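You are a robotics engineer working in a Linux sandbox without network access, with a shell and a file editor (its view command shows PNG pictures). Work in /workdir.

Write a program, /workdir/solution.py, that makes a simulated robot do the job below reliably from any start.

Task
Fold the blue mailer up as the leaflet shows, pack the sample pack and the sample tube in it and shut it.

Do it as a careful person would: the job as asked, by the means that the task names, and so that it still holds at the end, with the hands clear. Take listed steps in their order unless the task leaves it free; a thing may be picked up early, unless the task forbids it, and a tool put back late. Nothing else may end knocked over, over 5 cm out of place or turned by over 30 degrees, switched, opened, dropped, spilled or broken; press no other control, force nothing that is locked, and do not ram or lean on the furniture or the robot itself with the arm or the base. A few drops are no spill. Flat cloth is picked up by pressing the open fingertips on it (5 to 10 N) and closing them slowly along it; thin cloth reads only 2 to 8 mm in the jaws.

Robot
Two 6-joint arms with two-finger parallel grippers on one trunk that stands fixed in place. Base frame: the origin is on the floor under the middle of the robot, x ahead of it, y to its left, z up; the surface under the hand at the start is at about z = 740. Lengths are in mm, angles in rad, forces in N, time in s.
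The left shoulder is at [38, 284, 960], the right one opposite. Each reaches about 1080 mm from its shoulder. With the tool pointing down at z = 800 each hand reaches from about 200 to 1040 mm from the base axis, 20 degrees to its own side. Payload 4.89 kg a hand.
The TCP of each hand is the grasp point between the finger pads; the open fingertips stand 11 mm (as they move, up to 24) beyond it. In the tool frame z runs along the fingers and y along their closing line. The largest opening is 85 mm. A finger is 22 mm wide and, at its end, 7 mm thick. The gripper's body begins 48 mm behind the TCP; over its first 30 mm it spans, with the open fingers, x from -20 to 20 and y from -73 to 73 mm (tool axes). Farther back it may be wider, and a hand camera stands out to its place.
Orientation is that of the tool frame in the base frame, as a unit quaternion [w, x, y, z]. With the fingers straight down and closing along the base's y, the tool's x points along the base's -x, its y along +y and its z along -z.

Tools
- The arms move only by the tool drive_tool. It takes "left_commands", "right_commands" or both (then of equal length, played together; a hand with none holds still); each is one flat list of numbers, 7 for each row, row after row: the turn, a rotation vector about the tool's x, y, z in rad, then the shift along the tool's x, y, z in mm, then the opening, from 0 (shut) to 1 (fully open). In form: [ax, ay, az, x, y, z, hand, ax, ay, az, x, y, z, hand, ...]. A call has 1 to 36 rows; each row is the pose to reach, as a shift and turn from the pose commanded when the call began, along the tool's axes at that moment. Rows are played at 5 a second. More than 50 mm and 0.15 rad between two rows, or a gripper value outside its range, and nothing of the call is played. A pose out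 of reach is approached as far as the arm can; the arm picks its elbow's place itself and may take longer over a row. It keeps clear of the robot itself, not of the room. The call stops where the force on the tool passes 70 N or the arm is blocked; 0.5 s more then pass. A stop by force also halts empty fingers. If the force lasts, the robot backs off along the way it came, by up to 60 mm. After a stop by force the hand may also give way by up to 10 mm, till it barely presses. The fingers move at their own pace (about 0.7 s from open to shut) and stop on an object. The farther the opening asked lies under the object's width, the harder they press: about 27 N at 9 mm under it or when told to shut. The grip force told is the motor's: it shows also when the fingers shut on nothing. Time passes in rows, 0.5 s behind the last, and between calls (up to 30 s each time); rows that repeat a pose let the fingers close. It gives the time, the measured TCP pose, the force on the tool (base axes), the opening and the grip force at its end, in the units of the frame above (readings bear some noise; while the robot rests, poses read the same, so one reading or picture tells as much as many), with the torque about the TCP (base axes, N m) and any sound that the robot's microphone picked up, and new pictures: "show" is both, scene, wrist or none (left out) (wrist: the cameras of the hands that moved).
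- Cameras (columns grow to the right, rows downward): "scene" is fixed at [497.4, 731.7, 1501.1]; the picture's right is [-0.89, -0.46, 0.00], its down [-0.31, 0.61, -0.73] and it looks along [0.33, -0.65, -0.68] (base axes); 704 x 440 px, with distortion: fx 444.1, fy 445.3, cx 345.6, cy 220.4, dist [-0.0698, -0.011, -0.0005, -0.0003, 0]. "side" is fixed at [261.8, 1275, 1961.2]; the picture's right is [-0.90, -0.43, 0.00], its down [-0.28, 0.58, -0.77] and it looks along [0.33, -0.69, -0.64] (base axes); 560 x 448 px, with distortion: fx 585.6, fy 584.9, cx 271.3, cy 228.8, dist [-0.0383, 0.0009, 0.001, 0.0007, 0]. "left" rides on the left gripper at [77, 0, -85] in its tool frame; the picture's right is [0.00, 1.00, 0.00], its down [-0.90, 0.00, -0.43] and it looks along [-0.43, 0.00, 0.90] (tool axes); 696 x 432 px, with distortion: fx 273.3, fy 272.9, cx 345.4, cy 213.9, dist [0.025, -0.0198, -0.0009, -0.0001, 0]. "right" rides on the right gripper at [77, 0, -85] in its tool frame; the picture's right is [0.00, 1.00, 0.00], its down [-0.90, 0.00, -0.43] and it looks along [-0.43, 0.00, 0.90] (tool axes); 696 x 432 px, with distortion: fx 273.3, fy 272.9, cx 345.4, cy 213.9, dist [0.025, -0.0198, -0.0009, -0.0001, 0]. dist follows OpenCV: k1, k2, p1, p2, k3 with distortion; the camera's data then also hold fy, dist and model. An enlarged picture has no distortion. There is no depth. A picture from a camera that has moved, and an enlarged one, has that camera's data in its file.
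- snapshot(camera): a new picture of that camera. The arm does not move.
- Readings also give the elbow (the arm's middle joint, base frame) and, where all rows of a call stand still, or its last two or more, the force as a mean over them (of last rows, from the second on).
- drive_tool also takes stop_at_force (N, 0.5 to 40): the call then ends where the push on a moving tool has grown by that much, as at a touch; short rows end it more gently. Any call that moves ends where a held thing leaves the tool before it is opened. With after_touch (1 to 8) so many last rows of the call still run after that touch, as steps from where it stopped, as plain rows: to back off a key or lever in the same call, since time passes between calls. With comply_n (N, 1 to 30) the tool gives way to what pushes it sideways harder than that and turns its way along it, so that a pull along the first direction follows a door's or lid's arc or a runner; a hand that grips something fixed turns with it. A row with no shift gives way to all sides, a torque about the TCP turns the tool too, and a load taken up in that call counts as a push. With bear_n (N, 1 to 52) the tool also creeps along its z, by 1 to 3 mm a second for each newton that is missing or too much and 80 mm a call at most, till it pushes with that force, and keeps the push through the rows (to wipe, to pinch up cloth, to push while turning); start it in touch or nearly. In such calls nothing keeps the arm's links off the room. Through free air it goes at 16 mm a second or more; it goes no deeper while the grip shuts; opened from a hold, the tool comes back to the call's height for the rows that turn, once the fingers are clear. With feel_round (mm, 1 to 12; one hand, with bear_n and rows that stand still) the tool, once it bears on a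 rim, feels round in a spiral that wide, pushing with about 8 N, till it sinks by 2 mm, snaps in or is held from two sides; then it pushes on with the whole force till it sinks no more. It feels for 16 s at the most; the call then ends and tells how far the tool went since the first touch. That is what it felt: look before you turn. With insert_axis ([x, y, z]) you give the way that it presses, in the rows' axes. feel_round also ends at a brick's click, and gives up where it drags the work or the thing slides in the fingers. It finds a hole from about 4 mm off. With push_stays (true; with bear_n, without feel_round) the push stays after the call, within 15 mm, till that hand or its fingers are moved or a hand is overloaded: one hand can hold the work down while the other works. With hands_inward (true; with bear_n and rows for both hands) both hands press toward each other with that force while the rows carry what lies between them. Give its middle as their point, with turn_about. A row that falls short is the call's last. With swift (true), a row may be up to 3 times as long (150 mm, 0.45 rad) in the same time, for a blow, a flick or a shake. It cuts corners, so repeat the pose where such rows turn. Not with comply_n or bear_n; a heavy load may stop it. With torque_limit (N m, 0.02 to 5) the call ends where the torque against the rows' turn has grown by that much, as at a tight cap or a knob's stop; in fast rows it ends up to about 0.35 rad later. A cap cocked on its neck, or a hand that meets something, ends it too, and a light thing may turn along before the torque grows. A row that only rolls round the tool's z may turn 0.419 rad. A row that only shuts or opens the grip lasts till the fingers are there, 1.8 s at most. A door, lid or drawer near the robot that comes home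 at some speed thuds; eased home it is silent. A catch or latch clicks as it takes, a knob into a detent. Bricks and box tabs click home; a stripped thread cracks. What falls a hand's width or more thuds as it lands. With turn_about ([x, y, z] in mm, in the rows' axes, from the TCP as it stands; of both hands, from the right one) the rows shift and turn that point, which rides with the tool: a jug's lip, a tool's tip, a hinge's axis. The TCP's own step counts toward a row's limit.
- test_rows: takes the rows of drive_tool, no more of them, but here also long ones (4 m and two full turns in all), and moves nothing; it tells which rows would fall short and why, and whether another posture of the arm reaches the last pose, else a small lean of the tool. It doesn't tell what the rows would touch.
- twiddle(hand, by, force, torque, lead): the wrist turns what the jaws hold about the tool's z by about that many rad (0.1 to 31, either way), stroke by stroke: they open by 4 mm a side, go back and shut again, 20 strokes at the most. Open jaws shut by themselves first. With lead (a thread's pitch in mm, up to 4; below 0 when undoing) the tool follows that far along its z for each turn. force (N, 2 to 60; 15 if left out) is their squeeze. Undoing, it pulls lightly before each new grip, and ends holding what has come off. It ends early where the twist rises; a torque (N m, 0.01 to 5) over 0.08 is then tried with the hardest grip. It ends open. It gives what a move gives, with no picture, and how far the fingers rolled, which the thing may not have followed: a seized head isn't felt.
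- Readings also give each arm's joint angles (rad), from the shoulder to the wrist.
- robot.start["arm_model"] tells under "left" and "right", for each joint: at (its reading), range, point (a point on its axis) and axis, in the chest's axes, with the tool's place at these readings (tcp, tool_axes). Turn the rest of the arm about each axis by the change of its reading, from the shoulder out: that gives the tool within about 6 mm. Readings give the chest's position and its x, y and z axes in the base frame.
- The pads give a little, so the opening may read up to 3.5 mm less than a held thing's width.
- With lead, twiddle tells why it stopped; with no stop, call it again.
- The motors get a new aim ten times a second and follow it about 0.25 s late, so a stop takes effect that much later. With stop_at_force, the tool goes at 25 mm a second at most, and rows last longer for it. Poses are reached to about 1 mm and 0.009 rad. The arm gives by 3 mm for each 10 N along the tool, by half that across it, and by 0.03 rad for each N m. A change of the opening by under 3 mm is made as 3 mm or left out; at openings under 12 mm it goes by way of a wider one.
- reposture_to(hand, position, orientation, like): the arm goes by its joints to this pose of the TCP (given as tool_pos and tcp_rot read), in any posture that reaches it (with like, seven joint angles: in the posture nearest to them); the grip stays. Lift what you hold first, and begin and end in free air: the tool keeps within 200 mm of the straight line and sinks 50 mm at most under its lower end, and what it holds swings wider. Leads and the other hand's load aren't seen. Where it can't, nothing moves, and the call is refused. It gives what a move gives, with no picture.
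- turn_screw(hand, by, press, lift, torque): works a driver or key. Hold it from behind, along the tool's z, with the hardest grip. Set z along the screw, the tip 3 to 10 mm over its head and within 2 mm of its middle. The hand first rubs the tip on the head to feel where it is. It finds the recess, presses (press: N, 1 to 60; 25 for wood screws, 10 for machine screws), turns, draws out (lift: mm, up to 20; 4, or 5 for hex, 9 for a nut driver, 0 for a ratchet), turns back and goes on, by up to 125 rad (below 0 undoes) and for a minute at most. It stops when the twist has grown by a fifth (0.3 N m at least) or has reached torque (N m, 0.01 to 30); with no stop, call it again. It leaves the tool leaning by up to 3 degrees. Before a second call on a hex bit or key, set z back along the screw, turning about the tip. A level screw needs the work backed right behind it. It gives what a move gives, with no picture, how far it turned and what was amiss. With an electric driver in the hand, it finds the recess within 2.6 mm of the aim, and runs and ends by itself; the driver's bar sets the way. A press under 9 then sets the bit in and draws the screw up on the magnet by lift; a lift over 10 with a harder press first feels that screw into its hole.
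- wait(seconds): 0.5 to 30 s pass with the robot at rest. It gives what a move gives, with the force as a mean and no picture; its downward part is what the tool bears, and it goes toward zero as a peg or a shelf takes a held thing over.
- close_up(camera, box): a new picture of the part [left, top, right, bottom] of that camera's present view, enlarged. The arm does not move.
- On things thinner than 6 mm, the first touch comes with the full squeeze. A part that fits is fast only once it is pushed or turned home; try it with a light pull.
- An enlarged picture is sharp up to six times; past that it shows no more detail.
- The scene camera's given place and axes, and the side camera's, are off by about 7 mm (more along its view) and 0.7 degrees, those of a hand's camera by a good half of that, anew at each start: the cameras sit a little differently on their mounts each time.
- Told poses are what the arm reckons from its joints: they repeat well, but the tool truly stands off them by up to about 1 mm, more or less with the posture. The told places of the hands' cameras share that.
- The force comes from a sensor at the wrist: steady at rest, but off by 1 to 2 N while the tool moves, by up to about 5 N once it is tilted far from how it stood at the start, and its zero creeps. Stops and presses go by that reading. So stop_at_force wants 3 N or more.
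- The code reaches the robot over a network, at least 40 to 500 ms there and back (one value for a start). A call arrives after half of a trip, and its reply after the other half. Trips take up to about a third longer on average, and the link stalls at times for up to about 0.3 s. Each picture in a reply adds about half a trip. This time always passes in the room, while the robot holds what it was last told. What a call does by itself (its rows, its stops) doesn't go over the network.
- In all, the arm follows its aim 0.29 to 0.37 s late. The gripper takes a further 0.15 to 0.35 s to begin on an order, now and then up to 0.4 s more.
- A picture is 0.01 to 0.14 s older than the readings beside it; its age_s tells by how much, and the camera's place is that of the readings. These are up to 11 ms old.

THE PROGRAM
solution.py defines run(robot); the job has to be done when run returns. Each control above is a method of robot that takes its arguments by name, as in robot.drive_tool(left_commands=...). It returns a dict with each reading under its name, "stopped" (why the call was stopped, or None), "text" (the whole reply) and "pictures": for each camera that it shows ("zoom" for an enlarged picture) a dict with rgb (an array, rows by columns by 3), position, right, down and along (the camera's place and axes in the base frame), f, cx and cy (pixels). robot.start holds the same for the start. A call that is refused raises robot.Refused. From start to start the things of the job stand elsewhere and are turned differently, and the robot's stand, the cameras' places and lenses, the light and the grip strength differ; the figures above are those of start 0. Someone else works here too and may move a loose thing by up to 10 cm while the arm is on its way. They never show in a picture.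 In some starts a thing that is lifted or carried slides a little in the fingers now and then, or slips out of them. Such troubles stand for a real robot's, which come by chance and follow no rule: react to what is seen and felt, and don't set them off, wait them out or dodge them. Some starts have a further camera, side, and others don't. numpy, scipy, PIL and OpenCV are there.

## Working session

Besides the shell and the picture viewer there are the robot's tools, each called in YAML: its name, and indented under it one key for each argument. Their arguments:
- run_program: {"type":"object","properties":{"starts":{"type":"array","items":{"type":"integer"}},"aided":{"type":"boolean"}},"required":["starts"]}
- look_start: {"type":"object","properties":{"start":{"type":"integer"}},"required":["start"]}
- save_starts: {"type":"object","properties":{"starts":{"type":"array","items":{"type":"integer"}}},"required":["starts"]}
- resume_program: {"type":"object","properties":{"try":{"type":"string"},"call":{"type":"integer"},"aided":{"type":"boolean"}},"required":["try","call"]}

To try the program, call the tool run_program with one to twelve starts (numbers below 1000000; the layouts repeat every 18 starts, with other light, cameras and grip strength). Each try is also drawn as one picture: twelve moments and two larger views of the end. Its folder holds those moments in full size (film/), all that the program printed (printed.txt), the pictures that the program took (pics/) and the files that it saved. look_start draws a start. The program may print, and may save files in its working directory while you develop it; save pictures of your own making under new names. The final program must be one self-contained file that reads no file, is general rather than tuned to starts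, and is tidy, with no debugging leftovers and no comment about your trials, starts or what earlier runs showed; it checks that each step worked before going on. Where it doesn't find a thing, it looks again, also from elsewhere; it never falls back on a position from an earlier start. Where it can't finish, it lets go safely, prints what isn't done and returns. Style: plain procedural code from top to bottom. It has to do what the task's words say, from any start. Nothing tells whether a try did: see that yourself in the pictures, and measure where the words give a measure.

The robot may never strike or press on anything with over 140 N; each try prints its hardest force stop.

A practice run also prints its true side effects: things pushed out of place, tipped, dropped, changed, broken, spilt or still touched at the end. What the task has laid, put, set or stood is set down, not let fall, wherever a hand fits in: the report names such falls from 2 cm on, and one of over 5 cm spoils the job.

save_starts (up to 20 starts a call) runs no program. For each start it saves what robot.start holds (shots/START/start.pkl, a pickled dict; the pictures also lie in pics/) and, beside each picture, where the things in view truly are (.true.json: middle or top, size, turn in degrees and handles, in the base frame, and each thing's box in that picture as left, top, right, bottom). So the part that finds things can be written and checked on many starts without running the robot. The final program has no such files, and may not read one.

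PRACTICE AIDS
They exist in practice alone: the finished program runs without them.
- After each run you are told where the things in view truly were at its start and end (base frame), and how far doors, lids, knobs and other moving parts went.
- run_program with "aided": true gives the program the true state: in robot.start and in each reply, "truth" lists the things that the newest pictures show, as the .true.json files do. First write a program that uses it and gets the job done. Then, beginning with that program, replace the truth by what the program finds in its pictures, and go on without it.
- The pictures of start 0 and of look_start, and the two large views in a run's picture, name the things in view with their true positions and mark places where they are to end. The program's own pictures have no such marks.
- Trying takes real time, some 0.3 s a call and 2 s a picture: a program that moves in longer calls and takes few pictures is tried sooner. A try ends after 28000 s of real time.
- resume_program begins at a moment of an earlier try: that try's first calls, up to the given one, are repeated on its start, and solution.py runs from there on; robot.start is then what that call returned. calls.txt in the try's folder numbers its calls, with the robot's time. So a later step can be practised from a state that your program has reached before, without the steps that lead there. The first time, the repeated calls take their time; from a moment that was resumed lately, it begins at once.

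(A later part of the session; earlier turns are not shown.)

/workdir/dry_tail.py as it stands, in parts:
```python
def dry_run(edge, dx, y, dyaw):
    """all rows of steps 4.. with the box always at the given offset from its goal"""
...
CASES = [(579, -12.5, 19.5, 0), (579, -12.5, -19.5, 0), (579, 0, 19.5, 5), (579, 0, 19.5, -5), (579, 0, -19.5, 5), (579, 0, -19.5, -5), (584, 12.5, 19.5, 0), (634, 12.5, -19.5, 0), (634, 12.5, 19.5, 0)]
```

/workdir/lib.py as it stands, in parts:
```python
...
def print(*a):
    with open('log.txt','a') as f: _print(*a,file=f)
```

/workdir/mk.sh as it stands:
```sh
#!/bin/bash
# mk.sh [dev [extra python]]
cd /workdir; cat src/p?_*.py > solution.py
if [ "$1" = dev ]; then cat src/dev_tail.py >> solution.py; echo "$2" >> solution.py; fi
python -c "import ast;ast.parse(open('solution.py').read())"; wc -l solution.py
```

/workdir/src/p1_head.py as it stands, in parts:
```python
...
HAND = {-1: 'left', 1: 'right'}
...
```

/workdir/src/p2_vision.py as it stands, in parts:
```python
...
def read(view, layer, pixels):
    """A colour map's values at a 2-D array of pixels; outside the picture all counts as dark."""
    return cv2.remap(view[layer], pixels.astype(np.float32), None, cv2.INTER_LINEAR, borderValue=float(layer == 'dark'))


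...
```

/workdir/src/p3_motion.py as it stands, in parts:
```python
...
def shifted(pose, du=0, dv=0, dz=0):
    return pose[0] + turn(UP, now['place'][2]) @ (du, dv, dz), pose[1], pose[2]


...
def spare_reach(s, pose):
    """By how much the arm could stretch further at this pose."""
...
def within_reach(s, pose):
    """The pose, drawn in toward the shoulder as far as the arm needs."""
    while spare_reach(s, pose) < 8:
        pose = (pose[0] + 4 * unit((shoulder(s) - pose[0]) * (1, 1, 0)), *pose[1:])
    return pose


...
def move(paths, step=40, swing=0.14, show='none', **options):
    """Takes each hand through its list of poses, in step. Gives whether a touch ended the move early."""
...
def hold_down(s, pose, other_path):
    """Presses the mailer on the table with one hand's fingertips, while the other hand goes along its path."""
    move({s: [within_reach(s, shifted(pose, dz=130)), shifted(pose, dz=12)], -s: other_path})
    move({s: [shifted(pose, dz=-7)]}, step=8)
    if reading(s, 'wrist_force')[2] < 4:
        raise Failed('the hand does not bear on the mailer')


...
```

```bash
cd /workdir && cat > tmp1.py <<'E'
import numpy as np, kin, glob
exec(''.join(open(f).read() for f in sorted(glob.glob('src/p?_*.py')))+open('dry_tail.py').read())
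for c in CASES[-2:]:
    print(c)
    for tag,s,p in dry_run(*c):
        if tag.startswith('shut_lid') and s==1:
            k=kin.ik(HAND[s],p[0],p[1])
            if k['slack']<40: print(tag,np.round(p[0]),np.round(p[1][:,2],2),round(k['slack'],1),round(spare_reach(s,p),1))
E
python tmp1.py
```

```text
(634, 12.5, -19.5, 0)
shut_lid:1233 [ 786.  -32. 1036.] [ 0.  0. -1.] 37.0 37.0
shut_lid:1233 [ 808.   -9. 1034.] [ 0.  0. -1.] 9.7 9.7
shut_lid:1233 [ 808.   -9. 1008.] [ 0.  0. -1.] 19.5 19.5
shut_lid:1233 [808.  -9. 982.] [ 0.  0. -1.] 28.6 28.6
shut_lid:1236 [800.  -9. 977.] [ 0.  0. -1.] 36.9 36.9
(634, 12.5, 19.5, 0)
shut_lid:1233 [ 786.    7. 1036.] [ 0.  0. -1.] 19.3 19.3
shut_lid:1233 [ 808.   30. 1034.] [ 0.  0. -1.] -8.4 -8.4
shut_lid:1233 [ 808.   30. 1008.] [ 0.  0. -1.] 1.2 1.2
shut_lid:1233 [808.  30. 982.] [ 0.  0. -1.] 10.0 10.0
shut_lid:1236 [800.  30. 977.] [ 0.  0. -1.] 18.2 18.2
shut_lid:1236 [792.  30. 973.] [ 0.  0. -1.] 26.3 26.3
shut_lid:1236 [784.  30. 968.] [ 0.  0. -1.] 34.4 34.4
```

```bash
cd /workdir && python - <<'E'
f='src/p3_motion.py'
t=open(f).read()
old="    move({s: [within_reach(s, shifted(pose, dz=130)), shifted(pose, dz=12)], -s: other_path})\n"
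new=("    paths = {s: [shifted(pose, dz=130), shifted(pose, dz=12)], -s: other_path}\n"
     "    move({side: [within_reach(side, stage) for stage in path] for side, path in paths.items()})\n")
assert old in t
open(f,'w').write(t.replace(old,new))
E
python dry.py | awk '{print $1,$2,$7,$8}' | sort -k4 -n | head -4; ./mk.sh; awk 'length>120' solution.py | wc -l; cp solution.py final_038.py
```

```text
shut_lid:1234 1 'slack': 8.16,
crease_back_wall:949 1 'slack': 8.76,
crease_side:1055 -1 'slack': 178.42,
crease_side:1055 1 'slack': 178.42,
1302 solution.py
0
```

run_program:
  starts: [130,131,132,133,134,135,136,137,138,139,140,141]

```text
start 130: the program ran to its end; ended at 708 s after 245 calls; force stops 0; side effects: none; picture: runs/039_start130/film.png
truly, at the start (base frame, mm): blue mailer middle [820.0, 30.0, 741.0], turned 32.0 degrees; sample pack middle [808.0, 428.0, 749.0], turned -172.0 degrees; blue mailer inside top [818.0, 33.0, 743.0], turned 32.0 degrees; sample tube middle [747.0, -313.0, 748.0], turned -56.0 degrees; blue mailer left inner wall middle [647.0, -78.0, 741.0], turned to 0.0 degrees (shut 90.0, open 0.0); blue mailer left wall top middle [676.0, -60.0, 741.0], turned to 0.0 degrees (shut 90.0, open 0.0); blue mailer left front ear middle [761.0, -116.0, 741.0], turned to -0.0 degrees (shut 90.0, open 0.0); blue mailer left outer wall middle [705.0, -42.0, 741.0], turned to 0.0 degrees (shut 90.0, open 0.0); blue mailer tuck flap middle [676.0, 261.0, 741.0], turned to -0.0 degrees (shut 90.0, open 0.0); blue mailer right lid wing middle [820.0, 248.0, 741.0], turned to 0.0 degrees (shut 90.0, open 0.0); blue mailer lid middle [722.0, 186.0, 741.0], turned to -0.0 degrees (shut 90.0, open 0.0); blue mailer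 left back ear middle [663.0, 40.0, 741.0], turned to 0.0 degrees (shut 90.0, open 0.0); blue mailer front wall middle [869.0, -49.0, 741.0], turned to 0.0 degrees (shut 90.0, open 0.0); blue mailer left lid wing middle [624.0, 126.0, 741.0], turned to 0.0 degrees (shut 90.0, open 0.0); blue mailer back wall middle [771.0, 109.0, 741.0], turned to -0.0 degrees (shut 90.0, open 0.0); blue mailer right back ear middle [880.0, 175.0, 741.0], turned to 0.0 degrees (shut 90.0, open 0.0)
truly, at the end (base frame, mm): blue mailer middle [720.0, 0.0, 741.0], turned -89.0 degrees; sample pack middle [706.0, -14.0, 752.0], turned 91.0 degrees; blue mailer inside top [724.0, 0.0, 743.0], turned -89.0 degrees; sample tube middle [753.0, 8.0, 751.0], turned -88.0 degrees; blue mailer right wall top middle [721.0, -101.0, 805.0], turned to 87.1 degrees (shut 90.0, open 0.0); blue mailer left wall top middle [719.0, 100.0, 804.0], turned to 91.9 degrees (shut 90.0, open 0.0); blue mailer right front ear middle [687.0, -101.0, 772.0], turned to 89.5 degrees (shut 90.0, open 0.0); blue mailer left front ear middle [685.0, 99.0, 772.0], turned to 89.5 degrees (shut 90.0, open 0.0); blue mailer right lid wing middle [722.0, -89.0, 779.0], turned to 98.2 degrees (shut 90.0, open 0.0); blue mailer left lid wing middle [720.0, 88.0, 779.0], turned to 99.8 degrees (shut 90.0, open 0.0); blue mailer right outer wall middle [721.0, -104.0, 773.0], turned to 89.6 degrees (shut 90.0, open 0.0); blue mailer left outer wall middle [719.0, 103.0, 773.0], turned to 89.6 degrees (shut 90.0, open 0.0); blue mailer right inner wall middle [721.0, -97.0, 774.0], turned to 92.2 degrees (shut 90.0, open 0.0); blue mailer left inner wall middle [719.0, 96.0, 773.0], turned to 87.5 degrees (shut 90.0, open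 0.0); blue mailer lid middle [721.0, 0.0, 802.0], turned to 91.0 degrees (shut 90.0, open 0.0); blue mailer left back ear middle [753.0, 100.0, 771.0], turned to 89.6 degrees (shut 90.0, open 0.0)
truly, parts that move: blue mailer left inner wall turns from 90 (shut) to 0 (open) degrees: 0 at the start, -0.8 to 109.3 on the way, 87.5 at the end; blue mailer left wall top turns from 90 (shut) to 0 (open) degrees: 0 at the start, -1.3 to 98.9 on the way, 91.9 at the end; blue mailer left front ear turns from 90 (shut) to 0 (open) degrees: -0 at the start, -21.8 to 161.3 on the way, 89.5 at the end; blue mailer left outer wall turns from 90 (shut) to 0 (open) degrees: 0 at the start, -1.1 to 90.4 on the way, 89.6 at the end; blue mailer tuck flap turns from 90 (shut) to 0 (open) degrees: -0 at the start, -0 to 111.3 on the way, 88.6 at the end; blue mailer right lid wing turns from 90 (shut) to 0 (open) degrees: 0 at the start, 0 to 169.4 on the way, 98.2 at the end; blue mailer lid turns from 90 (shut) to 0 (open) degrees: -0 at the start, -9.9 to 91 on the way, 91 at the end; blue mailer left back ear turns from 90 (shut) to 0 (open) degrees: 0 at the start, -24.2 to 158.2 on the way, 89.6 at the end
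pack the pack: the sample pack slipped out of the fingers
pack the pack: the sample pack slipped out of the fingers
The mailer is folded, packed and shut.

start 131: the program ran to its end; ended at 589 s after 199 calls; force stops 0; side effects: none; picture: runs/039_start131/film.png
truly, at the start (base frame, mm): blue mailer middle [718.0, -52.0, 741.0], turned -96.0 degrees; sample pack middle [843.0, 305.0, 749.0], turned -1.0 degrees; blue mailer inside top [722.0, -52.0, 743.0], turned -96.0 degrees; sample tube middle [859.0, -289.0, 748.0], turned 163.0 degrees; blue mailer left front ear middle [641.0, 85.0, 741.0], turned to -0.0 degrees (shut 90.0, open 0.0); blue mailer left inner wall middle [740.0, 151.0, 741.0], turned to 0.0 degrees (shut 90.0, open 0.0); blue mailer left wall top middle [737.0, 117.0, 741.0], turned to 0.0 degrees (shut 90.0, open 0.0); blue mailer left outer wall middle [733.0, 82.0, 741.0], turned to 0.0 degrees (shut 90.0, open 0.0); blue mailer front wall middle [625.0, -41.0, 741.0], turned to 0.0 degrees (shut 90.0, open 0.0); blue mailer left back ear middle [823.0, 65.0, 741.0], turned to 0.0 degrees (shut 90.0, open 0.0)
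truly, at the end (base frame, mm): blue mailer middle [720.0, 0.0, 741.0], turned -90.0 degrees; sample pack middle [706.0, -15.0, 752.0], turned -90.0 degrees; blue mailer inside top [724.0, 0.0, 743.0], turned -90.0 degrees; sample tube middle [753.0, 7.0, 751.0], turned -90.0 degrees; blue mailer right wall top middle [720.0, -100.0, 804.0], turned to 92.0 degrees (shut 90.0, open 0.0); blue mailer left wall top middle [720.0, 100.0, 804.0], turned to 90.7 degrees (shut 90.0, open 0.0); blue mailer right front ear middle [685.0, -100.0, 772.0], turned to 89.5 degrees (shut 90.0, open 0.0); blue mailer left front ear middle [685.0, 100.0, 772.0], turned to 89.5 degrees (shut 90.0, open 0.0); blue mailer right lid wing middle [720.0, -88.0, 779.0], turned to 99.9 degrees (shut 90.0, open 0.0); blue mailer left lid wing middle [720.0, 88.0, 779.0], turned to 99.6 degrees (shut 90.0, open 0.0); blue mailer right outer wall middle [720.0, -103.0, 773.0], turned to 89.6 degrees (shut 90.0, open 0.0); blue mailer left outer wall middle [720.0, 104.0, 773.0], turned to 89.6 degrees (shut 90.0, open 0.0); blue mailer right inner wall middle [720.0, -96.0, 773.0], turned to 87.3 degrees (shut 90.0, open 0.0); blue mailer left inner wall middle [720.0, 96.0, 773.0], turned to 88.6 degrees (shut 90.0, open 0.0); blue mailer lid middle [720.0, 0.0, 802.0], turned to 91.0 degrees (shut 90.0, open 0.0); blue mailer right back ear middle [753.0, -100.0, 771.0], turned to 89.6 degrees (shut 90.0, open 0.0)
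truly, parts that move: blue mailer left front ear turns from 90 (shut) to 0 (open) degrees: -0 at the start, -21.7 to 161.6 on the way, 89.5 at the end; blue mailer left inner wall turns from 90 (shut) to 0 (open) degrees: 0 at the start, -0.6 to 109 on the way, 88.6 at the end; blue mailer left wall top turns from 90 (shut) to 0 (open) degrees: 0 at the start, 0 to 99 on the way, 90.7 at the end; blue mailer left outer wall turns from 90 (shut) to 0 (open) degrees: 0 at the start, 0 to 90.4 on the way, 89.6 at the end; blue mailer front wall turns from 90 (shut) to 0 (open) degrees: 0 at the start, 0 to 144.2 on the way, 89.2 at the end; blue mailer left back ear turns from 90 (shut) to 0 (open) degrees: 0 at the start, -26.4 to 155.8 on the way, 89.6 at the end; blue mailer right front ear turns from 90 (shut) to 0 (open) degrees: -0 at the start, -21.7 to 163.3 on the way, 89.5 at the end; blue mailer right wall top turns from 90 (shut) to 0 (open) degrees: 0 at the start, 0 to 98.4 on the way, 92 at the end
The mailer is folded, packed and shut.

start 132: the program ran to its end; ended at 618 s after 222 calls; force stops 0; side effects: none; picture: runs/039_start132/film.png
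truly, at the start (base frame, mm): blue mailer middle [702.0, 147.0, 741.0], turned -75.0 degrees; sample pack middle [741.0, 554.0, 749.0], turned 171.0 degrees; blue mailer inside top [706.0, 148.0, 743.0], turned -75.0 degrees; sample tube middle [762.0, -258.0, 748.0], turned 56.0 degrees; blue mailer right front ear middle [647.0, -1.0, 741.0], turned to -0.0 degrees (shut 90.0, open 0.0); blue mailer left inner wall middle [648.0, 343.0, 741.0], turned to 0.0 degrees (shut 90.0, open 0.0); blue mailer left wall top middle [657.0, 310.0, 741.0], turned to 0.0 degrees (shut 90.0, open 0.0); blue mailer right wall top middle [747.0, -17.0, 741.0], turned to 0.0 degrees (shut 90.0, open 0.0); blue mailer left outer wall middle [666.0, 277.0, 741.0], turned to 0.0 degrees (shut 90.0, open 0.0); blue mailer right inner wall middle [756.0, -50.0, 741.0], turned to 0.0 degrees (shut 90.0, open 0.0); blue mailer right outer wall middle [738.0, 16.0, 741.0], turned to 0.0 degrees (shut 90.0, open 0.0); blue mailer front wall middle [612.0, 122.0, 741.0], turned to 0.0 degrees (shut 90.0, open 0.0); blue mailer left front ear middle [580.0, 245.0, 741.0], turned to -0.0 degrees (shut 90.0, open 0.0); blue mailer left back ear middle [756.0, 294.0, 741.0], turned to 0.0 degrees (shut 90.0, open 0.0); blue mailer left lid wing middle [850.0, 307.0, 741.0], turned to 0.0 degrees (shut 90.0, open 0.0); blue mailer right back ear middle [824.0, 48.0, 741.0], turned to 0.0 degrees (shut 90.0, open 0.0)
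truly, at the end (base frame, mm): blue mailer middle [722.0, -1.0, 741.0], turned -89.0 degrees; sample pack middle [709.0, -17.0, 752.0], turned 91.0 degrees; sample tube middle [757.0, 3.0, 751.0], turned 92.0 degrees; blue mailer left wall top middle [720.0, 99.0, 805.0], turned to 86.8 degrees (shut 90.0, open 0.0); blue mailer right wall top middle [723.0, -101.0, 805.0], turned to 86.8 degrees (shut 90.0, open 0.0); blue mailer left front ear middle [686.0, 99.0, 772.0], turned to 89.5 degrees (shut 90.0, open 0.0); blue mailer right front ear middle [689.0, -102.0, 772.0], turned to 89.5 degrees (shut 90.0, open 0.0); blue mailer left lid wing middle [721.0, 87.0, 779.0], turned to 99.3 degrees (shut 90.0, open 0.0); blue mailer right lid wing middle [723.0, -90.0, 779.0], turned to 98.5 degrees (shut 90.0, open 0.0); blue mailer left outer wall middle [720.0, 103.0, 773.0], turned to 89.6 degrees (shut 90.0, open 0.0); blue mailer left inner wall middle [720.0, 95.0, 774.0], turned to 92.6 degrees (shut 90.0, open 0.0); blue mailer right outer wall middle [723.0, -105.0, 773.0], turned to 89.6 degrees (shut 90.0, open 0.0); blue mailer right inner wall middle [723.0, -97.0, 774.0], turned to 92.5 degrees (shut 90.0, open 0.0); blue mailer lid middle [722.0, -1.0, 802.0], turned to 91.0 degrees (shut 90.0, open 0.0); blue mailer left back ear middle [753.0, 100.0, 771.0], turned to 89.6 degrees (shut 90.0, open 0.0); blue mailer front wall middle [660.0, -2.0, 773.0], turned to 89.2 degrees (shut 90.0, open 0.0)
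truly, parts that move: blue mailer right front ear turns from 90 (shut) to 0 (open) degrees: -0 at the start, -22.8 to 161.2 on the way, 89.5 at the end; blue mailer left inner wall turns from 90 (shut) to 0 (open) degrees: 0 at the start, -0.5 to 109.4 on the way, 92.6 at the end; blue mailer left wall top turns from 90 (shut) to 0 (open) degrees: 0 at the start, 0 to 97.8 on the way, 86.8 at the end; blue mailer right wall top turns from 90 (shut) to 0 (open) degrees: 0 at the start, -0.2 to 98.9 on the way, 86.8 at the end; blue mailer left outer wall turns from 90 (shut) to 0 (open) degrees: 0 at the start, 0 to 90.3 on the way, 89.6 at the end; blue mailer right inner wall turns from 90 (shut) to 0 (open) degrees: 0 at the start, -1.1 to 109.6 on the way, 92.5 at the end; blue mailer right outer wall turns from 90 (shut) to 0 (open) degrees: 0 at the start, 0 to 90.2 on the way, 89.6 at the end; blue mailer front wall turns from 90 (shut) to 0 (open) degrees: 0 at the start, 0 to 144.6 on the way, 89.2 at the end
The mailer is folded, packed and shut.

start 133: the program ran to its end; ended at 595 s after 205 calls; force stops 0; side effects: none; picture: runs/039_start133/film.png
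truly, at the start (base frame, mm): blue mailer middle [750.0, -47.0, 741.0], turned -61.0 degrees; sample pack middle [865.0, 358.0, 749.0], turned -140.0 degrees; blue mailer inside top [753.0, -45.0, 743.0], turned -61.0 degrees; sample tube middle [890.0, -383.0, 748.0], turned 91.0 degrees; blue mailer left inner wall middle [650.0, 131.0, 741.0], turned to 0.0 degrees (shut 90.0, open 0.0); blue mailer left wall top middle [667.0, 101.0, 741.0], turned to 0.0 degrees (shut 90.0, open 0.0); blue mailer left outer wall middle [684.0, 71.0, 741.0], turned to 0.0 degrees (shut 90.0, open 0.0); blue mailer left front ear middle [608.0, 19.0, 741.0], turned to -0.0 degrees (shut 90.0, open 0.0); blue mailer left back ear middle [768.0, 109.0, 741.0], turned to 0.0 degrees (shut 90.0, open 0.0); blue mailer front wall middle [669.0, -92.0, 741.0], turned to 0.0 degrees (shut 90.0, open 0.0); blue mailer right front ear middle [732.0, -203.0, 741.0], turned to -0.0 degrees (shut 90.0, open 0.0); blue mailer left lid wing middle [855.0, 144.0, 741.0], turned to 0.0 degrees (shut 90.0, open 0.0); blue mailer right outer wall middle [816.0, -165.0, 741.0], turned to 0.0 degrees (shut 90.0, open 0.0); blue mailer back wall middle [831.0, -1.0, 741.0], turned to -0.0 degrees (shut 90.0, open 0.0)
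truly, at the end (base frame, mm): blue mailer middle [721.0, -1.0, 741.0], turned -90.0 degrees; sample pack middle [709.0, -18.0, 752.0], turned 90.0 degrees; blue mailer inside top [725.0, -1.0, 743.0], turned -90.0 degrees; sample tube middle [754.0, 4.0, 751.0], turned 91.0 degrees; blue mailer right wall top middle [722.0, -102.0, 804.0], turned to 92.0 degrees (shut 90.0, open 0.0); blue mailer left wall top middle [721.0, 99.0, 804.0], turned to 93.0 degrees (shut 90.0, open 0.0); blue mailer right front ear middle [688.0, -102.0, 772.0], turned to 89.5 degrees (shut 90.0, open 0.0); blue mailer left front ear middle [686.0, 98.0, 772.0], turned to 89.6 degrees (shut 90.0, open 0.0); blue mailer right lid wing middle [722.0, -90.0, 779.0], turned to 98.2 degrees (shut 90.0, open 0.0); blue mailer left lid wing middle [721.0, 87.0, 779.0], turned to 98.1 degrees (shut 90.0, open 0.0); blue mailer right outer wall middle [722.0, -105.0, 773.0], turned to 89.6 degrees (shut 90.0, open 0.0); blue mailer left outer wall middle [721.0, 102.0, 773.0], turned to 89.6 degrees (shut 90.0, open 0.0); blue mailer right inner wall middle [722.0, -98.0, 773.0], turned to 87.3 degrees (shut 90.0, open 0.0); blue mailer left inner wall middle [721.0, 95.0, 773.0], turned to 86.4 degrees (shut 90.0, open 0.0); blue mailer lid middle [722.0, -1.0, 802.0], turned to 91.1 degrees (shut 90.0, open 0.0); blue mailer left back ear middle [754.0, 99.0, 771.0], turned to 89.6 degrees (shut 90.0, open 0.0)
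truly, parts that move: blue mailer left inner wall turns from 90 (shut) to 0 (open) degrees: 0 at the start, -0.7 to 98.9 on the way, 86.4 at the end; blue mailer left wall top turns from 90 (shut) to 0 (open) degrees: 0 at the start, 0 to 98.3 on the way, 93 at the end; blue mailer left outer wall turns from 90 (shut) to 0 (open) degrees: 0 at the start, 0 to 90.5 on the way, 89.6 at the end; blue mailer left front ear turns from 90 (shut) to 0 (open) degrees: -0 at the start, -24.6 to 160.3 on the way, 89.6 at the end; blue mailer left back ear turns from 90 (shut) to 0 (open) degrees: 0 at the start, -22.4 to 158.6 on the way, 89.6 at the end; blue mailer front wall turns from 90 (shut) to 0 (open) degrees: 0 at the start, 0 to 145.3 on the way, 89.3 at the end; blue mailer right front ear turns from 90 (shut) to 0 (open) degrees: -0 at the start, -24.6 to 162.4 on the way, 89.5 at the end; blue mailer left lid wing turns from 90 (shut) to 0 (open) degrees: 0 at the start, 0 to 169.3 on the way, 98.1 at the end
The mailer is folded, packed and shut.

start 134: the program ran to its end; ended at 612 s after 218 calls; force stops 0; side effects: none; picture: runs/039_start134/film.png
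truly, at the start (base frame, mm): blue mailer middle [746.0, -67.0, 741.0], turned -55.0 degrees; sample pack middle [794.0, 280.0, 749.0], turned 130.0 degrees; blue mailer inside top [749.0, -64.0, 743.0], turned -55.0 degrees; sample tube middle [814.0, -353.0, 748.0], turned -37.0 degrees; blue mailer right front ear middle [743.0, -224.0, 741.0], turned to -0.0 degrees (shut 90.0, open 0.0); blue mailer left inner wall middle [629.0, 101.0, 741.0], turned to 0.0 degrees (shut 90.0, open 0.0); blue mailer left wall top middle [649.0, 73.0, 741.0], turned to 0.0 degrees (shut 90.0, open 0.0); blue mailer left back ear middle [748.0, 90.0, 741.0], turned to 0.0 degrees (shut 90.0, open 0.0); blue mailer left outer wall middle [669.0, 44.0, 741.0], turned to 0.0 degrees (shut 90.0, open 0.0); blue mailer right wall top middle [842.0, -206.0, 741.0], turned to 0.0 degrees (shut 90.0, open 0.0); blue mailer right inner wall middle [862.0, -234.0, 741.0], turned to 0.0 degrees (shut 90.0, open 0.0); blue mailer right outer wall middle [823.0, -178.0, 741.0], turned to 0.0 degrees (shut 90.0, open 0.0); blue mailer front wall middle [669.0, -119.0, 741.0], turned to 0.0 degrees (shut 90.0, open 0.0); blue mailer left lid wing middle [832.0, 134.0, 741.0], turned to 0.0 degrees (shut 90.0, open 0.0); blue mailer left front ear middle [598.0, -14.0, 741.0], turned to -0.0 degrees (shut 90.0, open 0.0); blue mailer right back ear middle [894.0, -119.0, 741.0], turned to 0.0 degrees (shut 90.0, open 0.0)
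truly, at the end (base frame, mm): blue mailer middle [717.0, -4.0, 741.0], turned -90.0 degrees; sample pack middle [704.0, -19.0, 752.0], turned 90.0 degrees; blue mailer inside top [721.0, -4.0, 743.0], turned -90.0 degrees; blue mailer right wall top middle [716.0, -105.0, 804.0], turned to 90.7 degrees (shut 90.0, open 0.0); blue mailer left wall top middle [718.0, 96.0, 804.0], turned to 94.2 degrees (shut 90.0, open 0.0); blue mailer left front ear middle [684.0, 96.0, 772.0], turned to 89.6 degrees (shut 90.0, open 0.0); blue mailer right front ear middle [682.0, -104.0, 772.0], turned to 89.5 degrees (shut 90.0, open 0.0); blue mailer left lid wing middle [718.0, 84.0, 779.0], turned to 98.5 degrees (shut 90.0, open 0.0); blue mailer right lid wing middle [717.0, -92.0, 779.0], turned to 100.0 degrees (shut 90.0, open 0.0); blue mailer left outer wall middle [718.0, 99.0, 773.0], turned to 89.6 degrees (shut 90.0, open 0.0); blue mailer right outer wall middle [716.0, -108.0, 773.0], turned to 89.6 degrees (shut 90.0, open 0.0); blue mailer right inner wall middle [716.0, -101.0, 773.0], turned to 88.6 degrees (shut 90.0, open 0.0); blue mailer left inner wall middle [718.0, 92.0, 773.0], turned to 85.2 degrees (shut 90.0, open 0.0); blue mailer lid middle [718.0, -4.0, 802.0], turned to 91.2 degrees (shut 90.0, open 0.0); blue mailer right back ear middle [750.0, -105.0, 771.0], turned to 89.6 degrees (shut 90.0, open 0.0); blue mailer left back ear middle [752.0, 95.0, 771.0], turned to 89.6 degrees (shut 90.0, open 0.0)
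truly, parts that move: blue mailer right front ear turns from 90 (shut) to 0 (open) degrees: -0 at the start, -24 to 159.8 on the way, 89.5 at the end; blue mailer left inner wall turns from 90 (shut) to 0 (open) degrees: 0 at the start, -0.7 to 98.9 on the way, 85.2 at the end; blue mailer left wall top turns from 90 (shut) to 0 (open) degrees: 0 at the start, 0 to 98.2 on the way, 94.2 at the end; blue mailer left back ear turns from 90 (shut) to 0 (open) degrees: 0 at the start, -23.3 to 159.5 on the way, 89.6 at the end; blue mailer left outer wall turns from 90 (shut) to 0 (open) degrees: 0 at the start, 0 to 90.5 on the way, 89.6 at the end; blue mailer right wall top turns from 90 (shut) to 0 (open) degrees: 0 at the start, 0 to 98.3 on the way, 90.7 at the end; blue mailer right inner wall turns from 90 (shut) to 0 (open) degrees: 0 at the start, -0.6 to 109.8 on the way, 88.6 at the end; blue mailer right outer wall turns from 90 (shut) to 0 (open) degrees: 0 at the start, 0 to 90.4 on the way, 89.6 at the end
fold the left wing: the left wing stays at 11 degrees
The mailer is folded, packed and shut.

start 135: the program ran to its end; ended at 660 s after 226 calls; force stops 0; side effects: none; picture: runs/039_start135/film.png
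truly, at the start (base frame, mm): blue mailer middle [726.0, 102.0, 741.0], turned -64.0 degrees; sample pack middle [744.0, 337.0, 749.0], turned 90.0 degrees; blue mailer inside top [730.0, 104.0, 743.0], turned -64.0 degrees; sample tube middle [740.0, -263.0, 748.0], turned 1.0 degrees; blue mailer right front ear middle [700.0, -52.0, 741.0], turned to -0.0 degrees (shut 90.0, open 0.0); blue mailer left inner wall middle [636.0, 285.0, 741.0], turned to 0.0 degrees (shut 90.0, open 0.0); blue mailer left wall top middle [651.0, 255.0, 741.0], turned to 0.0 degrees (shut 90.0, open 0.0); blue mailer right inner wall middle [816.0, -81.0, 741.0], turned to 0.0 degrees (shut 90.0, open 0.0); blue mailer right wall top middle [801.0, -50.0, 741.0], turned to 0.0 degrees (shut 90.0, open 0.0); blue mailer right outer wall middle [786.0, -19.0, 741.0], turned to 0.0 degrees (shut 90.0, open 0.0); blue mailer left front ear middle [587.0, 176.0, 741.0], turned to -0.0 degrees (shut 90.0, open 0.0); blue mailer left outer wall middle [666.0, 223.0, 741.0], turned to 0.0 degrees (shut 90.0, open 0.0); blue mailer front wall middle [643.0, 61.0, 741.0], turned to 0.0 degrees (shut 90.0, open 0.0); blue mailer left back ear middle [752.0, 257.0, 741.0], turned to 0.0 degrees (shut 90.0, open 0.0); blue mailer right back ear middle [865.0, 29.0, 741.0], turned to 0.0 degrees (shut 90.0, open 0.0); blue mailer left lid wing middle [841.0, 288.0, 741.0], turned to 0.0 degrees (shut 90.0, open 0.0)
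truly, at the end (base frame, mm): blue mailer middle [721.0, 0.0, 741.0], turned -90.0 degrees; sample pack middle [708.0, -16.0, 752.0], turned 90.0 degrees; blue mailer inside top [725.0, 0.0, 743.0], turned -90.0 degrees; blue mailer right wall top middle [722.0, -101.0, 804.0], turned to 91.3 degrees (shut 90.0, open 0.0); blue mailer left wall top middle [721.0, 100.0, 804.0], turned to 92.6 degrees (shut 90.0, open 0.0); blue mailer right front ear middle [687.0, -101.0, 772.0], turned to 89.5 degrees (shut 90.0, open 0.0); blue mailer left front ear middle [687.0, 100.0, 772.0], turned to 89.5 degrees (shut 90.0, open 0.0); blue mailer right lid wing middle [722.0, -89.0, 779.0], turned to 98.2 degrees (shut 90.0, open 0.0); blue mailer left lid wing middle [721.0, 88.0, 779.0], turned to 99.1 degrees (shut 90.0, open 0.0); blue mailer right outer wall middle [722.0, -104.0, 773.0], turned to 89.6 degrees (shut 90.0, open 0.0); blue mailer right inner wall middle [722.0, -97.0, 773.0], turned to 88.0 degrees (shut 90.0, open 0.0); blue mailer left outer wall middle [721.0, 103.0, 773.0], turned to 89.6 degrees (shut 90.0, open 0.0); blue mailer left inner wall middle [721.0, 96.0, 773.0], turned to 86.7 degrees (shut 90.0, open 0.0); blue mailer lid middle [722.0, 0.0, 802.0], turned to 91.0 degrees (shut 90.0, open 0.0); blue mailer right back ear middle [755.0, -100.0, 771.0], turned to 89.6 degrees (shut 90.0, open 0.0); blue mailer front wall middle [660.0, -1.0, 773.0], turned to 89.2 degrees (shut 90.0, open 0.0)
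truly, parts that move: blue mailer right front ear turns from 90 (shut) to 0 (open) degrees: -0 at the start, -20.8 to 162.5 on the way, 89.5 at the end; blue mailer left inner wall turns from 90 (shut) to 0 (open) degrees: 0 at the start, -0.8 to 108.8 on the way, 86.7 at the end; blue mailer left wall top turns from 90 (shut) to 0 (open) degrees: 0 at the start, 0 to 97.6 on the way, 92.6 at the end; blue mailer right inner wall turns from 90 (shut) to 0 (open) degrees: 0 at the start, -0.8 to 108.2 on the way, 88 at the end; blue mailer right wall top turns from 90 (shut) to 0 (open) degrees: 0 at the start, 0 to 99.6 on the way, 91.3 at the end; blue mailer right outer wall turns from 90 (shut) to 0 (open) degrees: 0 at the start, 0 to 90.4 on the way, 89.6 at the end; blue mailer left front ear turns from 90 (shut) to 0 (open) degrees: -0 at the start, -20.8 to 160.9 on the way, 89.5 at the end; blue mailer left outer wall turns from 90 (shut) to 0 (open) degrees: 0 at the start, 0 to 90.5 on the way, 89.6 at the end
The mailer is folded, packed and shut.

start 136: the program ran to its end; ended at 569 s after 205 calls; force stops 0; side effects: none; picture: runs/039_start136/film.png
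truly, at the start (base frame, mm): blue mailer middle [721.0, 0.0, 741.0], turned -73.0 degrees; sample pack middle [896.0, 341.0, 749.0], turned -80.0 degrees; blue mailer inside top [725.0, 1.0, 743.0], turned -73.0 degrees; sample tube middle [814.0, -311.0, 748.0], turned 15.0 degrees; blue mailer right front ear middle [672.0, -149.0, 741.0], turned to -0.0 degrees (shut 90.0, open 0.0); blue mailer right inner wall middle [782.0, -195.0, 741.0], turned to 0.0 degrees (shut 90.0, open 0.0); blue mailer left inner wall middle [661.0, 195.0, 741.0], turned to 0.0 degrees (shut 90.0, open 0.0); blue mailer right wall top middle [772.0, -162.0, 741.0], turned to 0.0 degrees (shut 90.0, open 0.0); blue mailer left wall top middle [671.0, 162.0, 741.0], turned to 0.0 degrees (shut 90.0, open 0.0); blue mailer left outer wall middle [681.0, 129.0, 741.0], turned to 0.0 degrees (shut 90.0, open 0.0); blue mailer left front ear middle [596.0, 94.0, 741.0], turned to -0.0 degrees (shut 90.0, open 0.0); blue mailer right outer wall middle [761.0, -129.0, 741.0], turned to 0.0 degrees (shut 90.0, open 0.0); blue mailer left back ear middle [771.0, 149.0, 741.0], turned to 0.0 degrees (shut 90.0, open 0.0); blue mailer front wall middle [633.0, -28.0, 741.0], turned to 0.0 degrees (shut 90.0, open 0.0); blue mailer right back ear middle [847.0, -94.0, 741.0], turned to 0.0 degrees (shut 90.0, open 0.0); blue mailer left lid wing middle [864.0, 165.0, 741.0], turned to 0.0 degrees (shut 90.0, open 0.0)
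truly, at the end (base frame, mm): blue mailer middle [722.0, -3.0, 741.0], turned -90.0 degrees; sample pack middle [708.0, -17.0, 752.0], turned -90.0 degrees; blue mailer inside top [726.0, -3.0, 743.0], turned -90.0 degrees; sample tube middle [755.0, 2.0, 751.0], turned 91.0 degrees; blue mailer right wall top middle [722.0, -103.0, 805.0], turned to 88.8 degrees (shut 90.0, open 0.0); blue mailer left wall top middle [722.0, 98.0, 804.0], turned to 91.7 degrees (shut 90.0, open 0.0); blue mailer left front ear middle [687.0, 97.0, 772.0], turned to 89.5 degrees (shut 90.0, open 0.0); blue mailer right lid wing middle [722.0, -91.0, 779.0], turned to 98.0 degrees (shut 90.0, open 0.0); blue mailer left lid wing middle [722.0, 86.0, 779.0], turned to 97.9 degrees (shut 90.0, open 0.0); blue mailer right outer wall middle [722.0, -106.0, 773.0], turned to 89.6 degrees (shut 90.0, open 0.0); blue mailer right inner wall middle [722.0, -99.0, 774.0], turned to 90.5 degrees (shut 90.0, open 0.0); blue mailer left outer wall middle [722.0, 101.0, 773.0], turned to 89.6 degrees (shut 90.0, open 0.0); blue mailer left inner wall middle [722.0, 94.0, 773.0], turned to 87.7 degrees (shut 90.0, open 0.0); blue mailer lid middle [722.0, -3.0, 802.0], turned to 91.0 degrees (shut 90.0, open 0.0); blue mailer left back ear middle [755.0, 98.0, 771.0], turned to 89.6 degrees (shut 90.0, open 0.0); blue mailer front wall middle [660.0, -3.0, 773.0], turned to 89.2 degrees (shut 90.0, open 0.0)
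truly, parts that move: blue mailer right front ear turns from 90 (shut) to 0 (open) degrees: -0 at the start, -22.5 to 161.1 on the way, 89.5 at the end; blue mailer right inner wall turns from 90 (shut) to 0 (open) degrees: 0 at the start, -0.3 to 109.3 on the way, 90.5 at the end; blue mailer left inner wall turns from 90 (shut) to 0 (open) degrees: 0 at the start, -0.6 to 109.2 on the way, 87.7 at the end; blue mailer right wall top turns from 90 (shut) to 0 (open) degrees: 0 at the start, 0 to 98.4 on the way, 88.8 at the end; blue mailer left wall top turns from 90 (shut) to 0 (open) degrees: 0 at the start, 0 to 98.5 on the way, 91.7 at the end; blue mailer left outer wall turns from 90 (shut) to 0 (open) degrees: 0 at the start, 0 to 90.1 on the way, 89.6 at the end; blue mailer left front ear turns from 90 (shut) to 0 (open) degrees: -0 at the start, -22.5 to 159.8 on the way, 89.5 at the end; blue mailer right outer wall turns from 90 (shut) to 0 (open) degrees: 0 at the start, 0 to 90.4 on the way, 89.6 at the end
The mailer is folded, packed and shut.

start 137: the program ran to its end; ended at 573 s after 205 calls; force stops 0; side effects: none; picture: runs/039_start137/film.png
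truly, at the start (base frame, mm): blue mailer middle [717.0, -78.0, 741.0], turned -83.0 degrees; sample pack middle [826.0, 311.0, 749.0], turned 167.0 degrees; blue mailer inside top [721.0, -78.0, 743.0], turned -83.0 degrees; sample tube middle [782.0, -349.0, 748.0], turned -178.0 degrees; blue mailer right front ear middle [641.0, -215.0, 741.0], turned to -0.0 degrees (shut 90.0, open 0.0); blue mailer right inner wall middle [741.0, -281.0, 741.0], turned to 0.0 degrees (shut 90.0, open 0.0); blue mailer right wall top middle [737.0, -247.0, 741.0], turned to 0.0 degrees (shut 90.0, open 0.0); blue mailer right outer wall middle [733.0, -212.0, 741.0], turned to 0.0 degrees (shut 90.0, open 0.0); blue mailer right back ear middle [823.0, -194.0, 741.0], turned to 0.0 degrees (shut 90.0, open 0.0); blue mailer front wall middle [625.0, -89.0, 741.0], turned to 0.0 degrees (shut 90.0, open 0.0); blue mailer back wall middle [809.0, -67.0, 741.0], turned to -0.0 degrees (shut 90.0, open 0.0); blue mailer right lid wing middle [915.0, -171.0, 741.0], turned to 0.0 degrees (shut 90.0, open 0.0); blue mailer left front ear middle [611.0, 38.0, 741.0], turned to -0.0 degrees (shut 90.0, open 0.0); blue mailer lid middle [900.0, -57.0, 741.0], turned to -0.0 degrees (shut 90.0, open 0.0); blue mailer left outer wall middle [701.0, 56.0, 741.0], turned to 0.0 degrees (shut 90.0, open 0.0); blue mailer left back ear middle [793.0, 59.0, 741.0], turned to 0.0 degrees (shut 90.0, open 0.0)
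truly, at the end (base frame, mm): blue mailer middle [721.0, -2.0, 741.0], turned -89.0 degrees; sample pack middle [707.0, -17.0, 752.0], turned 90.0 degrees; blue mailer inside top [725.0, -1.0, 743.0], turned -89.0 degrees; sample tube middle [753.0, 3.0, 751.0], turned -89.0 degrees; blue mailer right wall top middle [722.0, -102.0, 805.0], turned to 89.6 degrees (shut 90.0, open 0.0); blue mailer left wall top middle [719.0, 99.0, 804.0], turned to 92.7 degrees (shut 90.0, open 0.0); blue mailer right front ear middle [688.0, -102.0, 772.0], turned to 89.5 degrees (shut 90.0, open 0.0); blue mailer left front ear middle [685.0, 98.0, 772.0], turned to 89.5 degrees (shut 90.0, open 0.0); blue mailer right lid wing middle [722.0, -90.0, 779.0], turned to 99.3 degrees (shut 90.0, open 0.0); blue mailer left lid wing middle [720.0, 87.0, 779.0], turned to 98.5 degrees (shut 90.0, open 0.0); blue mailer right outer wall middle [722.0, -105.0, 773.0], turned to 89.6 degrees (shut 90.0, open 0.0); blue mailer left outer wall middle [719.0, 102.0, 773.0], turned to 89.6 degrees (shut 90.0, open 0.0); blue mailer right inner wall middle [722.0, -98.0, 774.0], turned to 89.8 degrees (shut 90.0, open 0.0); blue mailer left inner wall middle [719.0, 95.0, 773.0], turned to 86.7 degrees (shut 90.0, open 0.0); blue mailer lid middle [721.0, -2.0, 802.0], turned to 91.0 degrees (shut 90.0, open 0.0); blue mailer left back ear middle [753.0, 99.0, 771.0], turned to 89.6 degrees (shut 90.0, open 0.0)
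truly, parts that move: blue mailer right front ear turns from 90 (shut) to 0 (open) degrees: -0 at the start, -21.1 to 161.5 on the way, 89.5 at the end; blue mailer right inner wall turns from 90 (shut) to 0 (open) degrees: 0 at the start, -0.4 to 109.4 on the way, 89.8 at the end; blue mailer right wall top turns from 90 (shut) to 0 (open) degrees: 0 at the start, 0 to 98.4 on the way, 89.6 at the end; blue mailer right outer wall turns from 90 (shut) to 0 (open) degrees: 0 at the start, 0 to 89.9 on the way, 89.6 at the end; blue mailer right back ear turns from 90 (shut) to 0 (open) degrees: 0 at the start, -11.9 to 156.9 on the way, 89.5 at the end; blue mailer front wall turns from 90 (shut) to 0 (open) degrees: 0 at the start, 0 to 144 on the way, 89.2 at the end; blue mailer back wall turns from 90 (shut) to 0 (open) degrees: -0 at the start, -0 to 145.7 on the way, 91.2 at the end; blue mailer right lid wing turns from 90 (shut) to 0 (open) degrees: 0 at the start, 0 to 171.8 on the way, 99.3 at the end
The mailer is folded, packed and shut.

start 138: the program ran to its end; ended at 584 s after 218 calls; force stops 0; side effects: none; picture: runs/039_start138/film.png
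truly, at the start (base frame, mm): blue mailer middle [758.0, -5.0, 741.0], turned -115.0 degrees; sample pack middle [780.0, 306.0, 749.0], turned 178.0 degrees; blue mailer inside top [762.0, -7.0, 743.0], turned -115.0 degrees; sample tube middle [969.0, -342.0, 748.0], turned 23.0 degrees; blue mailer right inner wall middle [672.0, -190.0, 741.0], turned to 0.0 degrees (shut 90.0, open 0.0); blue mailer right wall top middle [687.0, -159.0, 741.0], turned to 0.0 degrees (shut 90.0, open 0.0); blue mailer right outer wall middle [701.0, -128.0, 741.0], turned to 0.0 degrees (shut 90.0, open 0.0); blue mailer right back ear middle [788.0, -159.0, 741.0], turned to 0.0 degrees (shut 90.0, open 0.0); blue mailer right front ear middle [621.0, -82.0, 741.0], turned to -0.0 degrees (shut 90.0, open 0.0); blue mailer right lid wing middle [878.0, -188.0, 741.0], turned to 0.0 degrees (shut 90.0, open 0.0); blue mailer back wall middle [843.0, -44.0, 741.0], turned to -0.0 degrees (shut 90.0, open 0.0); blue mailer left front ear middle [729.0, 149.0, 741.0], turned to -0.0 degrees (shut 90.0, open 0.0); blue mailer front wall middle [674.0, 34.0, 741.0], turned to 0.0 degrees (shut 90.0, open 0.0); blue mailer left inner wall middle [844.0, 180.0, 741.0], turned to 0.0 degrees (shut 90.0, open 0.0); blue mailer left wall top middle [830.0, 149.0, 741.0], turned to 0.0 degrees (shut 90.0, open 0.0); blue mailer lid middle [926.0, -83.0, 741.0], turned to -0.0 degrees (shut 90.0, open 0.0)
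truly, at the end (base frame, mm): blue mailer middle [723.0, -1.0, 741.0], turned -89.0 degrees; sample pack middle [711.0, -18.0, 752.0], turned 91.0 degrees; blue mailer inside top [727.0, -1.0, 743.0], turned -89.0 degrees; sample tube middle [759.0, -1.0, 751.0], turned 91.0 degrees; blue mailer left wall top middle [722.0, 99.0, 805.0], turned to 89.0 degrees (shut 90.0, open 0.0); blue mailer right wall top middle [725.0, -102.0, 805.0], turned to 86.8 degrees (shut 90.0, open 0.0); blue mailer left front ear middle [687.0, 98.0, 772.0], turned to 89.5 degrees (shut 90.0, open 0.0); blue mailer right front ear middle [690.0, -102.0, 772.0], turned to 89.5 degrees (shut 90.0, open 0.0); blue mailer left lid wing middle [722.0, 87.0, 779.0], turned to 99.2 degrees (shut 90.0, open 0.0); blue mailer right lid wing middle [725.0, -90.0, 779.0], turned to 99.3 degrees (shut 90.0, open 0.0); blue mailer left outer wall middle [722.0, 102.0, 773.0], turned to 89.6 degrees (shut 90.0, open 0.0); blue mailer left inner wall middle [722.0, 95.0, 774.0], turned to 90.4 degrees (shut 90.0, open 0.0); blue mailer right outer wall middle [725.0, -105.0, 773.0], turned to 89.6 degrees (shut 90.0, open 0.0); blue mailer right inner wall middle [725.0, -98.0, 774.0], turned to 92.6 degrees (shut 90.0, open 0.0); blue mailer lid middle [724.0, -1.0, 802.0], turned to 91.1 degrees (shut 90.0, open 0.0); blue mailer left back ear middle [755.0, 99.0, 771.0], turned to 89.6 degrees (shut 90.0, open 0.0)
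truly, parts that move: blue mailer right inner wall turns from 90 (shut) to 0 (open) degrees: 0 at the start, -0.7 to 109.7 on the way, 92.6 at the end; blue mailer right wall top turns from 90 (shut) to 0 (open) degrees: 0 at the start, 0 to 98.4 on the way, 86.8 at the end; blue mailer right outer wall turns from 90 (shut) to 0 (open) degrees: 0 at the start, 0 to 90.1 on the way, 89.6 at the end; blue mailer right back ear turns from 90 (shut) to 0 (open) degrees: 0 at the start, -11.8 to 156.3 on the way, 89.6 at the end; blue mailer right front ear turns from 90 (shut) to 0 (open) degrees: -0 at the start, -20.3 to 160.6 on the way, 89.5 at the end; blue mailer right lid wing turns from 90 (shut) to 0 (open) degrees: 0 at the start, 0 to 172 on the way, 99.3 at the end; blue mailer back wall turns from 90 (shut) to 0 (open) degrees: -0 at the start, -0 to 145.7 on the way, 91.1 at the end; blue mailer left front ear turns from 90 (shut) to 0 (open) degrees: -0 at the start, -20.3 to 160 on the way, 89.5 at the end
pack the tube: the sample tube is no longer where it was
The mailer is folded, packed and shut.

start 139: the program ran to its end; ended at 587 s after 217 calls; force stops 0; side effects: none; picture: runs/039_start139/film.png
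truly, at the start (base frame, mm): blue mailer middle [762.0, 68.0, 741.0], turned -54.0 degrees; sample pack middle [739.0, 453.0, 749.0], turned 16.0 degrees; blue mailer inside top [766.0, 70.0, 743.0], turned -54.0 degrees; sample tube middle [777.0, -278.0, 748.0], turned -114.0 degrees; blue mailer left inner wall middle [641.0, 232.0, 741.0], turned to 0.0 degrees (shut 90.0, open 0.0); blue mailer left wall top middle [662.0, 204.0, 741.0], turned to 0.0 degrees (shut 90.0, open 0.0); blue mailer front wall middle [688.0, 13.0, 741.0], turned to 0.0 degrees (shut 90.0, open 0.0); blue mailer right front ear middle [764.0, -89.0, 741.0], turned to -0.0 degrees (shut 90.0, open 0.0); blue mailer left outer wall middle [682.0, 176.0, 741.0], turned to 0.0 degrees (shut 90.0, open 0.0); blue mailer left front ear middle [613.0, 116.0, 741.0], turned to -0.0 degrees (shut 90.0, open 0.0); blue mailer left back ear middle [761.0, 225.0, 741.0], turned to 0.0 degrees (shut 90.0, open 0.0); blue mailer right outer wall middle [842.0, -41.0, 741.0], turned to 0.0 degrees (shut 90.0, open 0.0)
truly, at the end (base frame, mm): blue mailer middle [722.0, 0.0, 741.0], turned -89.0 degrees; sample pack middle [710.0, -16.0, 752.0], turned -89.0 degrees; blue mailer inside top [726.0, 0.0, 743.0], turned -89.0 degrees; sample tube middle [756.0, 7.0, 751.0], turned -88.0 degrees; blue mailer left wall top middle [721.0, 100.0, 804.0], turned to 90.6 degrees (shut 90.0, open 0.0); blue mailer right wall top middle [724.0, -101.0, 805.0], turned to 88.8 degrees (shut 90.0, open 0.0); blue mailer left front ear middle [686.0, 99.0, 772.0], turned to 89.5 degrees (shut 90.0, open 0.0); blue mailer right front ear middle [689.0, -101.0, 772.0], turned to 89.5 degrees (shut 90.0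, open 0.0); blue mailer left lid wing middle [721.0, 88.0, 779.0], turned to 98.6 degrees (shut 90.0, open 0.0); blue mailer right lid wing middle [724.0, -89.0, 779.0], turned to 97.7 degrees (shut 90.0, open 0.0); blue mailer left outer wall middle [721.0, 103.0, 773.0], turned to 89.6 degrees (shut 90.0, open 0.0); blue mailer right outer wall middle [724.0, -104.0, 773.0], turned to 89.6 degrees (shut 90.0, open 0.0); blue mailer left inner wall middle [721.0, 96.0, 773.0], turned to 88.7 degrees (shut 90.0, open 0.0); blue mailer right inner wall middle [724.0, -97.0, 774.0], turned to 90.5 degrees (shut 90.0, open 0.0); blue mailer lid middle [723.0, 0.0, 802.0], turned to 91.1 degrees (shut 90.0, open 0.0); blue mailer left back ear middle [754.0, 100.0, 771.0], turned to 89.6 degrees (shut 90.0, open 0.0)
truly, parts that move: blue mailer left inner wall turns from 90 (shut) to 0 (open) degrees: 0 at the start, -0.7 to 108.8 on the way, 88.7 at the end; blue mailer left wall top turns from 90 (shut) to 0 (open) degrees: 0 at the start, 0 to 98.3 on the way, 90.6 at the end; blue mailer front wall turns from 90 (shut) to 0 (open) degrees: 0 at the start, 0 to 144.8 on the way, 89.3 at the end; blue mailer right front ear turns from 90 (shut) to 0 (open) degrees: -0 at the start, -23.4 to 161.8 on the way, 89.5 at the end; blue mailer left outer wall turns from 90 (shut) to 0 (open) degrees: 0 at the start, 0 to 90.2 on the way, 89.6 at the end; blue mailer left front ear turns from 90 (shut) to 0 (open) degrees: -0 at the start, -23.4 to 158.5 on the way, 89.5 at the end; blue mailer left back ear turns from 90 (shut) to 0 (open) degrees: 0 at the start, -22.4 to 159.3 on the way, 89.6 at the end; blue mailer right outer wall turns from 90 (shut) to 0 (open) degrees: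 0 at the start, 0 to 90.4 on the way, 89.6 at the end
The mailer is folded, packed and shut.

start 140: the program ran to its end; ended at 603 s after 223 calls; force stops 0; side effects: none; picture: runs/039_start140/film.png
truly, at the start (base frame, mm): blue mailer middle [769.0, 3.0, 741.0], turned -131.0 degrees; sample pack middle [897.0, 361.0, 749.0], turned 41.0 degrees; blue mailer inside top [772.0, 1.0, 743.0], turned -131.0 degrees; sample tube middle [747.0, -311.0, 748.0], turned 110.0 degrees; blue mailer right inner wall middle [636.0, -152.0, 741.0], turned to 0.0 degrees (shut 90.0, open 0.0); blue mailer right wall top middle [658.0, -126.0, 741.0], turned to 0.0 degrees (shut 90.0, open 0.0); blue mailer right outer wall middle [681.0, -99.0, 741.0], turned to 0.0 degrees (shut 90.0, open 0.0); blue mailer right front ear middle [616.0, -34.0, 741.0], turned to -0.0 degrees (shut 90.0, open 0.0); blue mailer left front ear middle [782.0, 160.0, 741.0], turned to -0.0 degrees (shut 90.0, open 0.0); blue mailer right back ear middle [755.0, -153.0, 741.0], turned to 0.0 degrees (shut 90.0, open 0.0); blue mailer front wall middle [698.0, 63.0, 741.0], turned to 0.0 degrees (shut 90.0, open 0.0); blue mailer left outer wall middle [856.0, 106.0, 741.0], turned to 0.0 degrees (shut 90.0, open 0.0); blue mailer left wall top middle [879.0, 132.0, 741.0], turned to 0.0 degrees (shut 90.0, open 0.0); blue mailer left inner wall middle [901.0, 158.0, 741.0], turned to 0.0 degrees (shut 90.0, open 0.0); blue mailer right lid wing middle [834.0, -205.0, 741.0], turned to 0.0 degrees (shut 90.0, open 0.0)
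truly, at the end (base frame, mm): blue mailer middle [723.0, 1.0, 741.0], turned -89.0 degrees; sample pack middle [710.0, -14.0, 752.0], turned -89.0 degrees; blue mailer inside top [727.0, 1.0, 743.0], turned -89.0 degrees; sample tube middle [757.0, 5.0, 751.0], turned 90.0 degrees; blue mailer right wall top middle [724.0, -100.0, 805.0], turned to 86.6 degrees (shut 90.0, open 0.0); blue mailer left wall top middle [722.0, 101.0, 805.0], turned to 89.8 degrees (shut 90.0, open 0.0); blue mailer right front ear middle [690.0, -100.0, 772.0], turned to 89.5 degrees (shut 90.0, open 0.0); blue mailer left front ear middle [687.0, 100.0, 772.0], turned to 89.5 degrees (shut 90.0, open 0.0); blue mailer right lid wing middle [725.0, -88.0, 779.0], turned to 99.4 degrees (shut 90.0, open 0.0); blue mailer left lid wing middle [722.0, 89.0, 779.0], turned to 99.4 degrees (shut 90.0, open 0.0); blue mailer right outer wall middle [724.0, -103.0, 773.0], turned to 89.6 degrees (shut 90.0, open 0.0); blue mailer left outer wall middle [722.0, 104.0, 773.0], turned to 89.6 degrees (shut 90.0, open 0.0); blue mailer right inner wall middle [724.0, -96.0, 774.0], turned to 92.7 degrees (shut 90.0, open 0.0); blue mailer left inner wall middle [722.0, 97.0, 774.0], turned to 89.6 degrees (shut 90.0, open 0.0); blue mailer lid middle [723.0, 1.0, 802.0], turned to 91.1 degrees (shut 90.0, open 0.0); blue mailer right back ear middle [758.0, -99.0, 771.0], turned to 89.6 degrees (shut 90.0, open 0.0)
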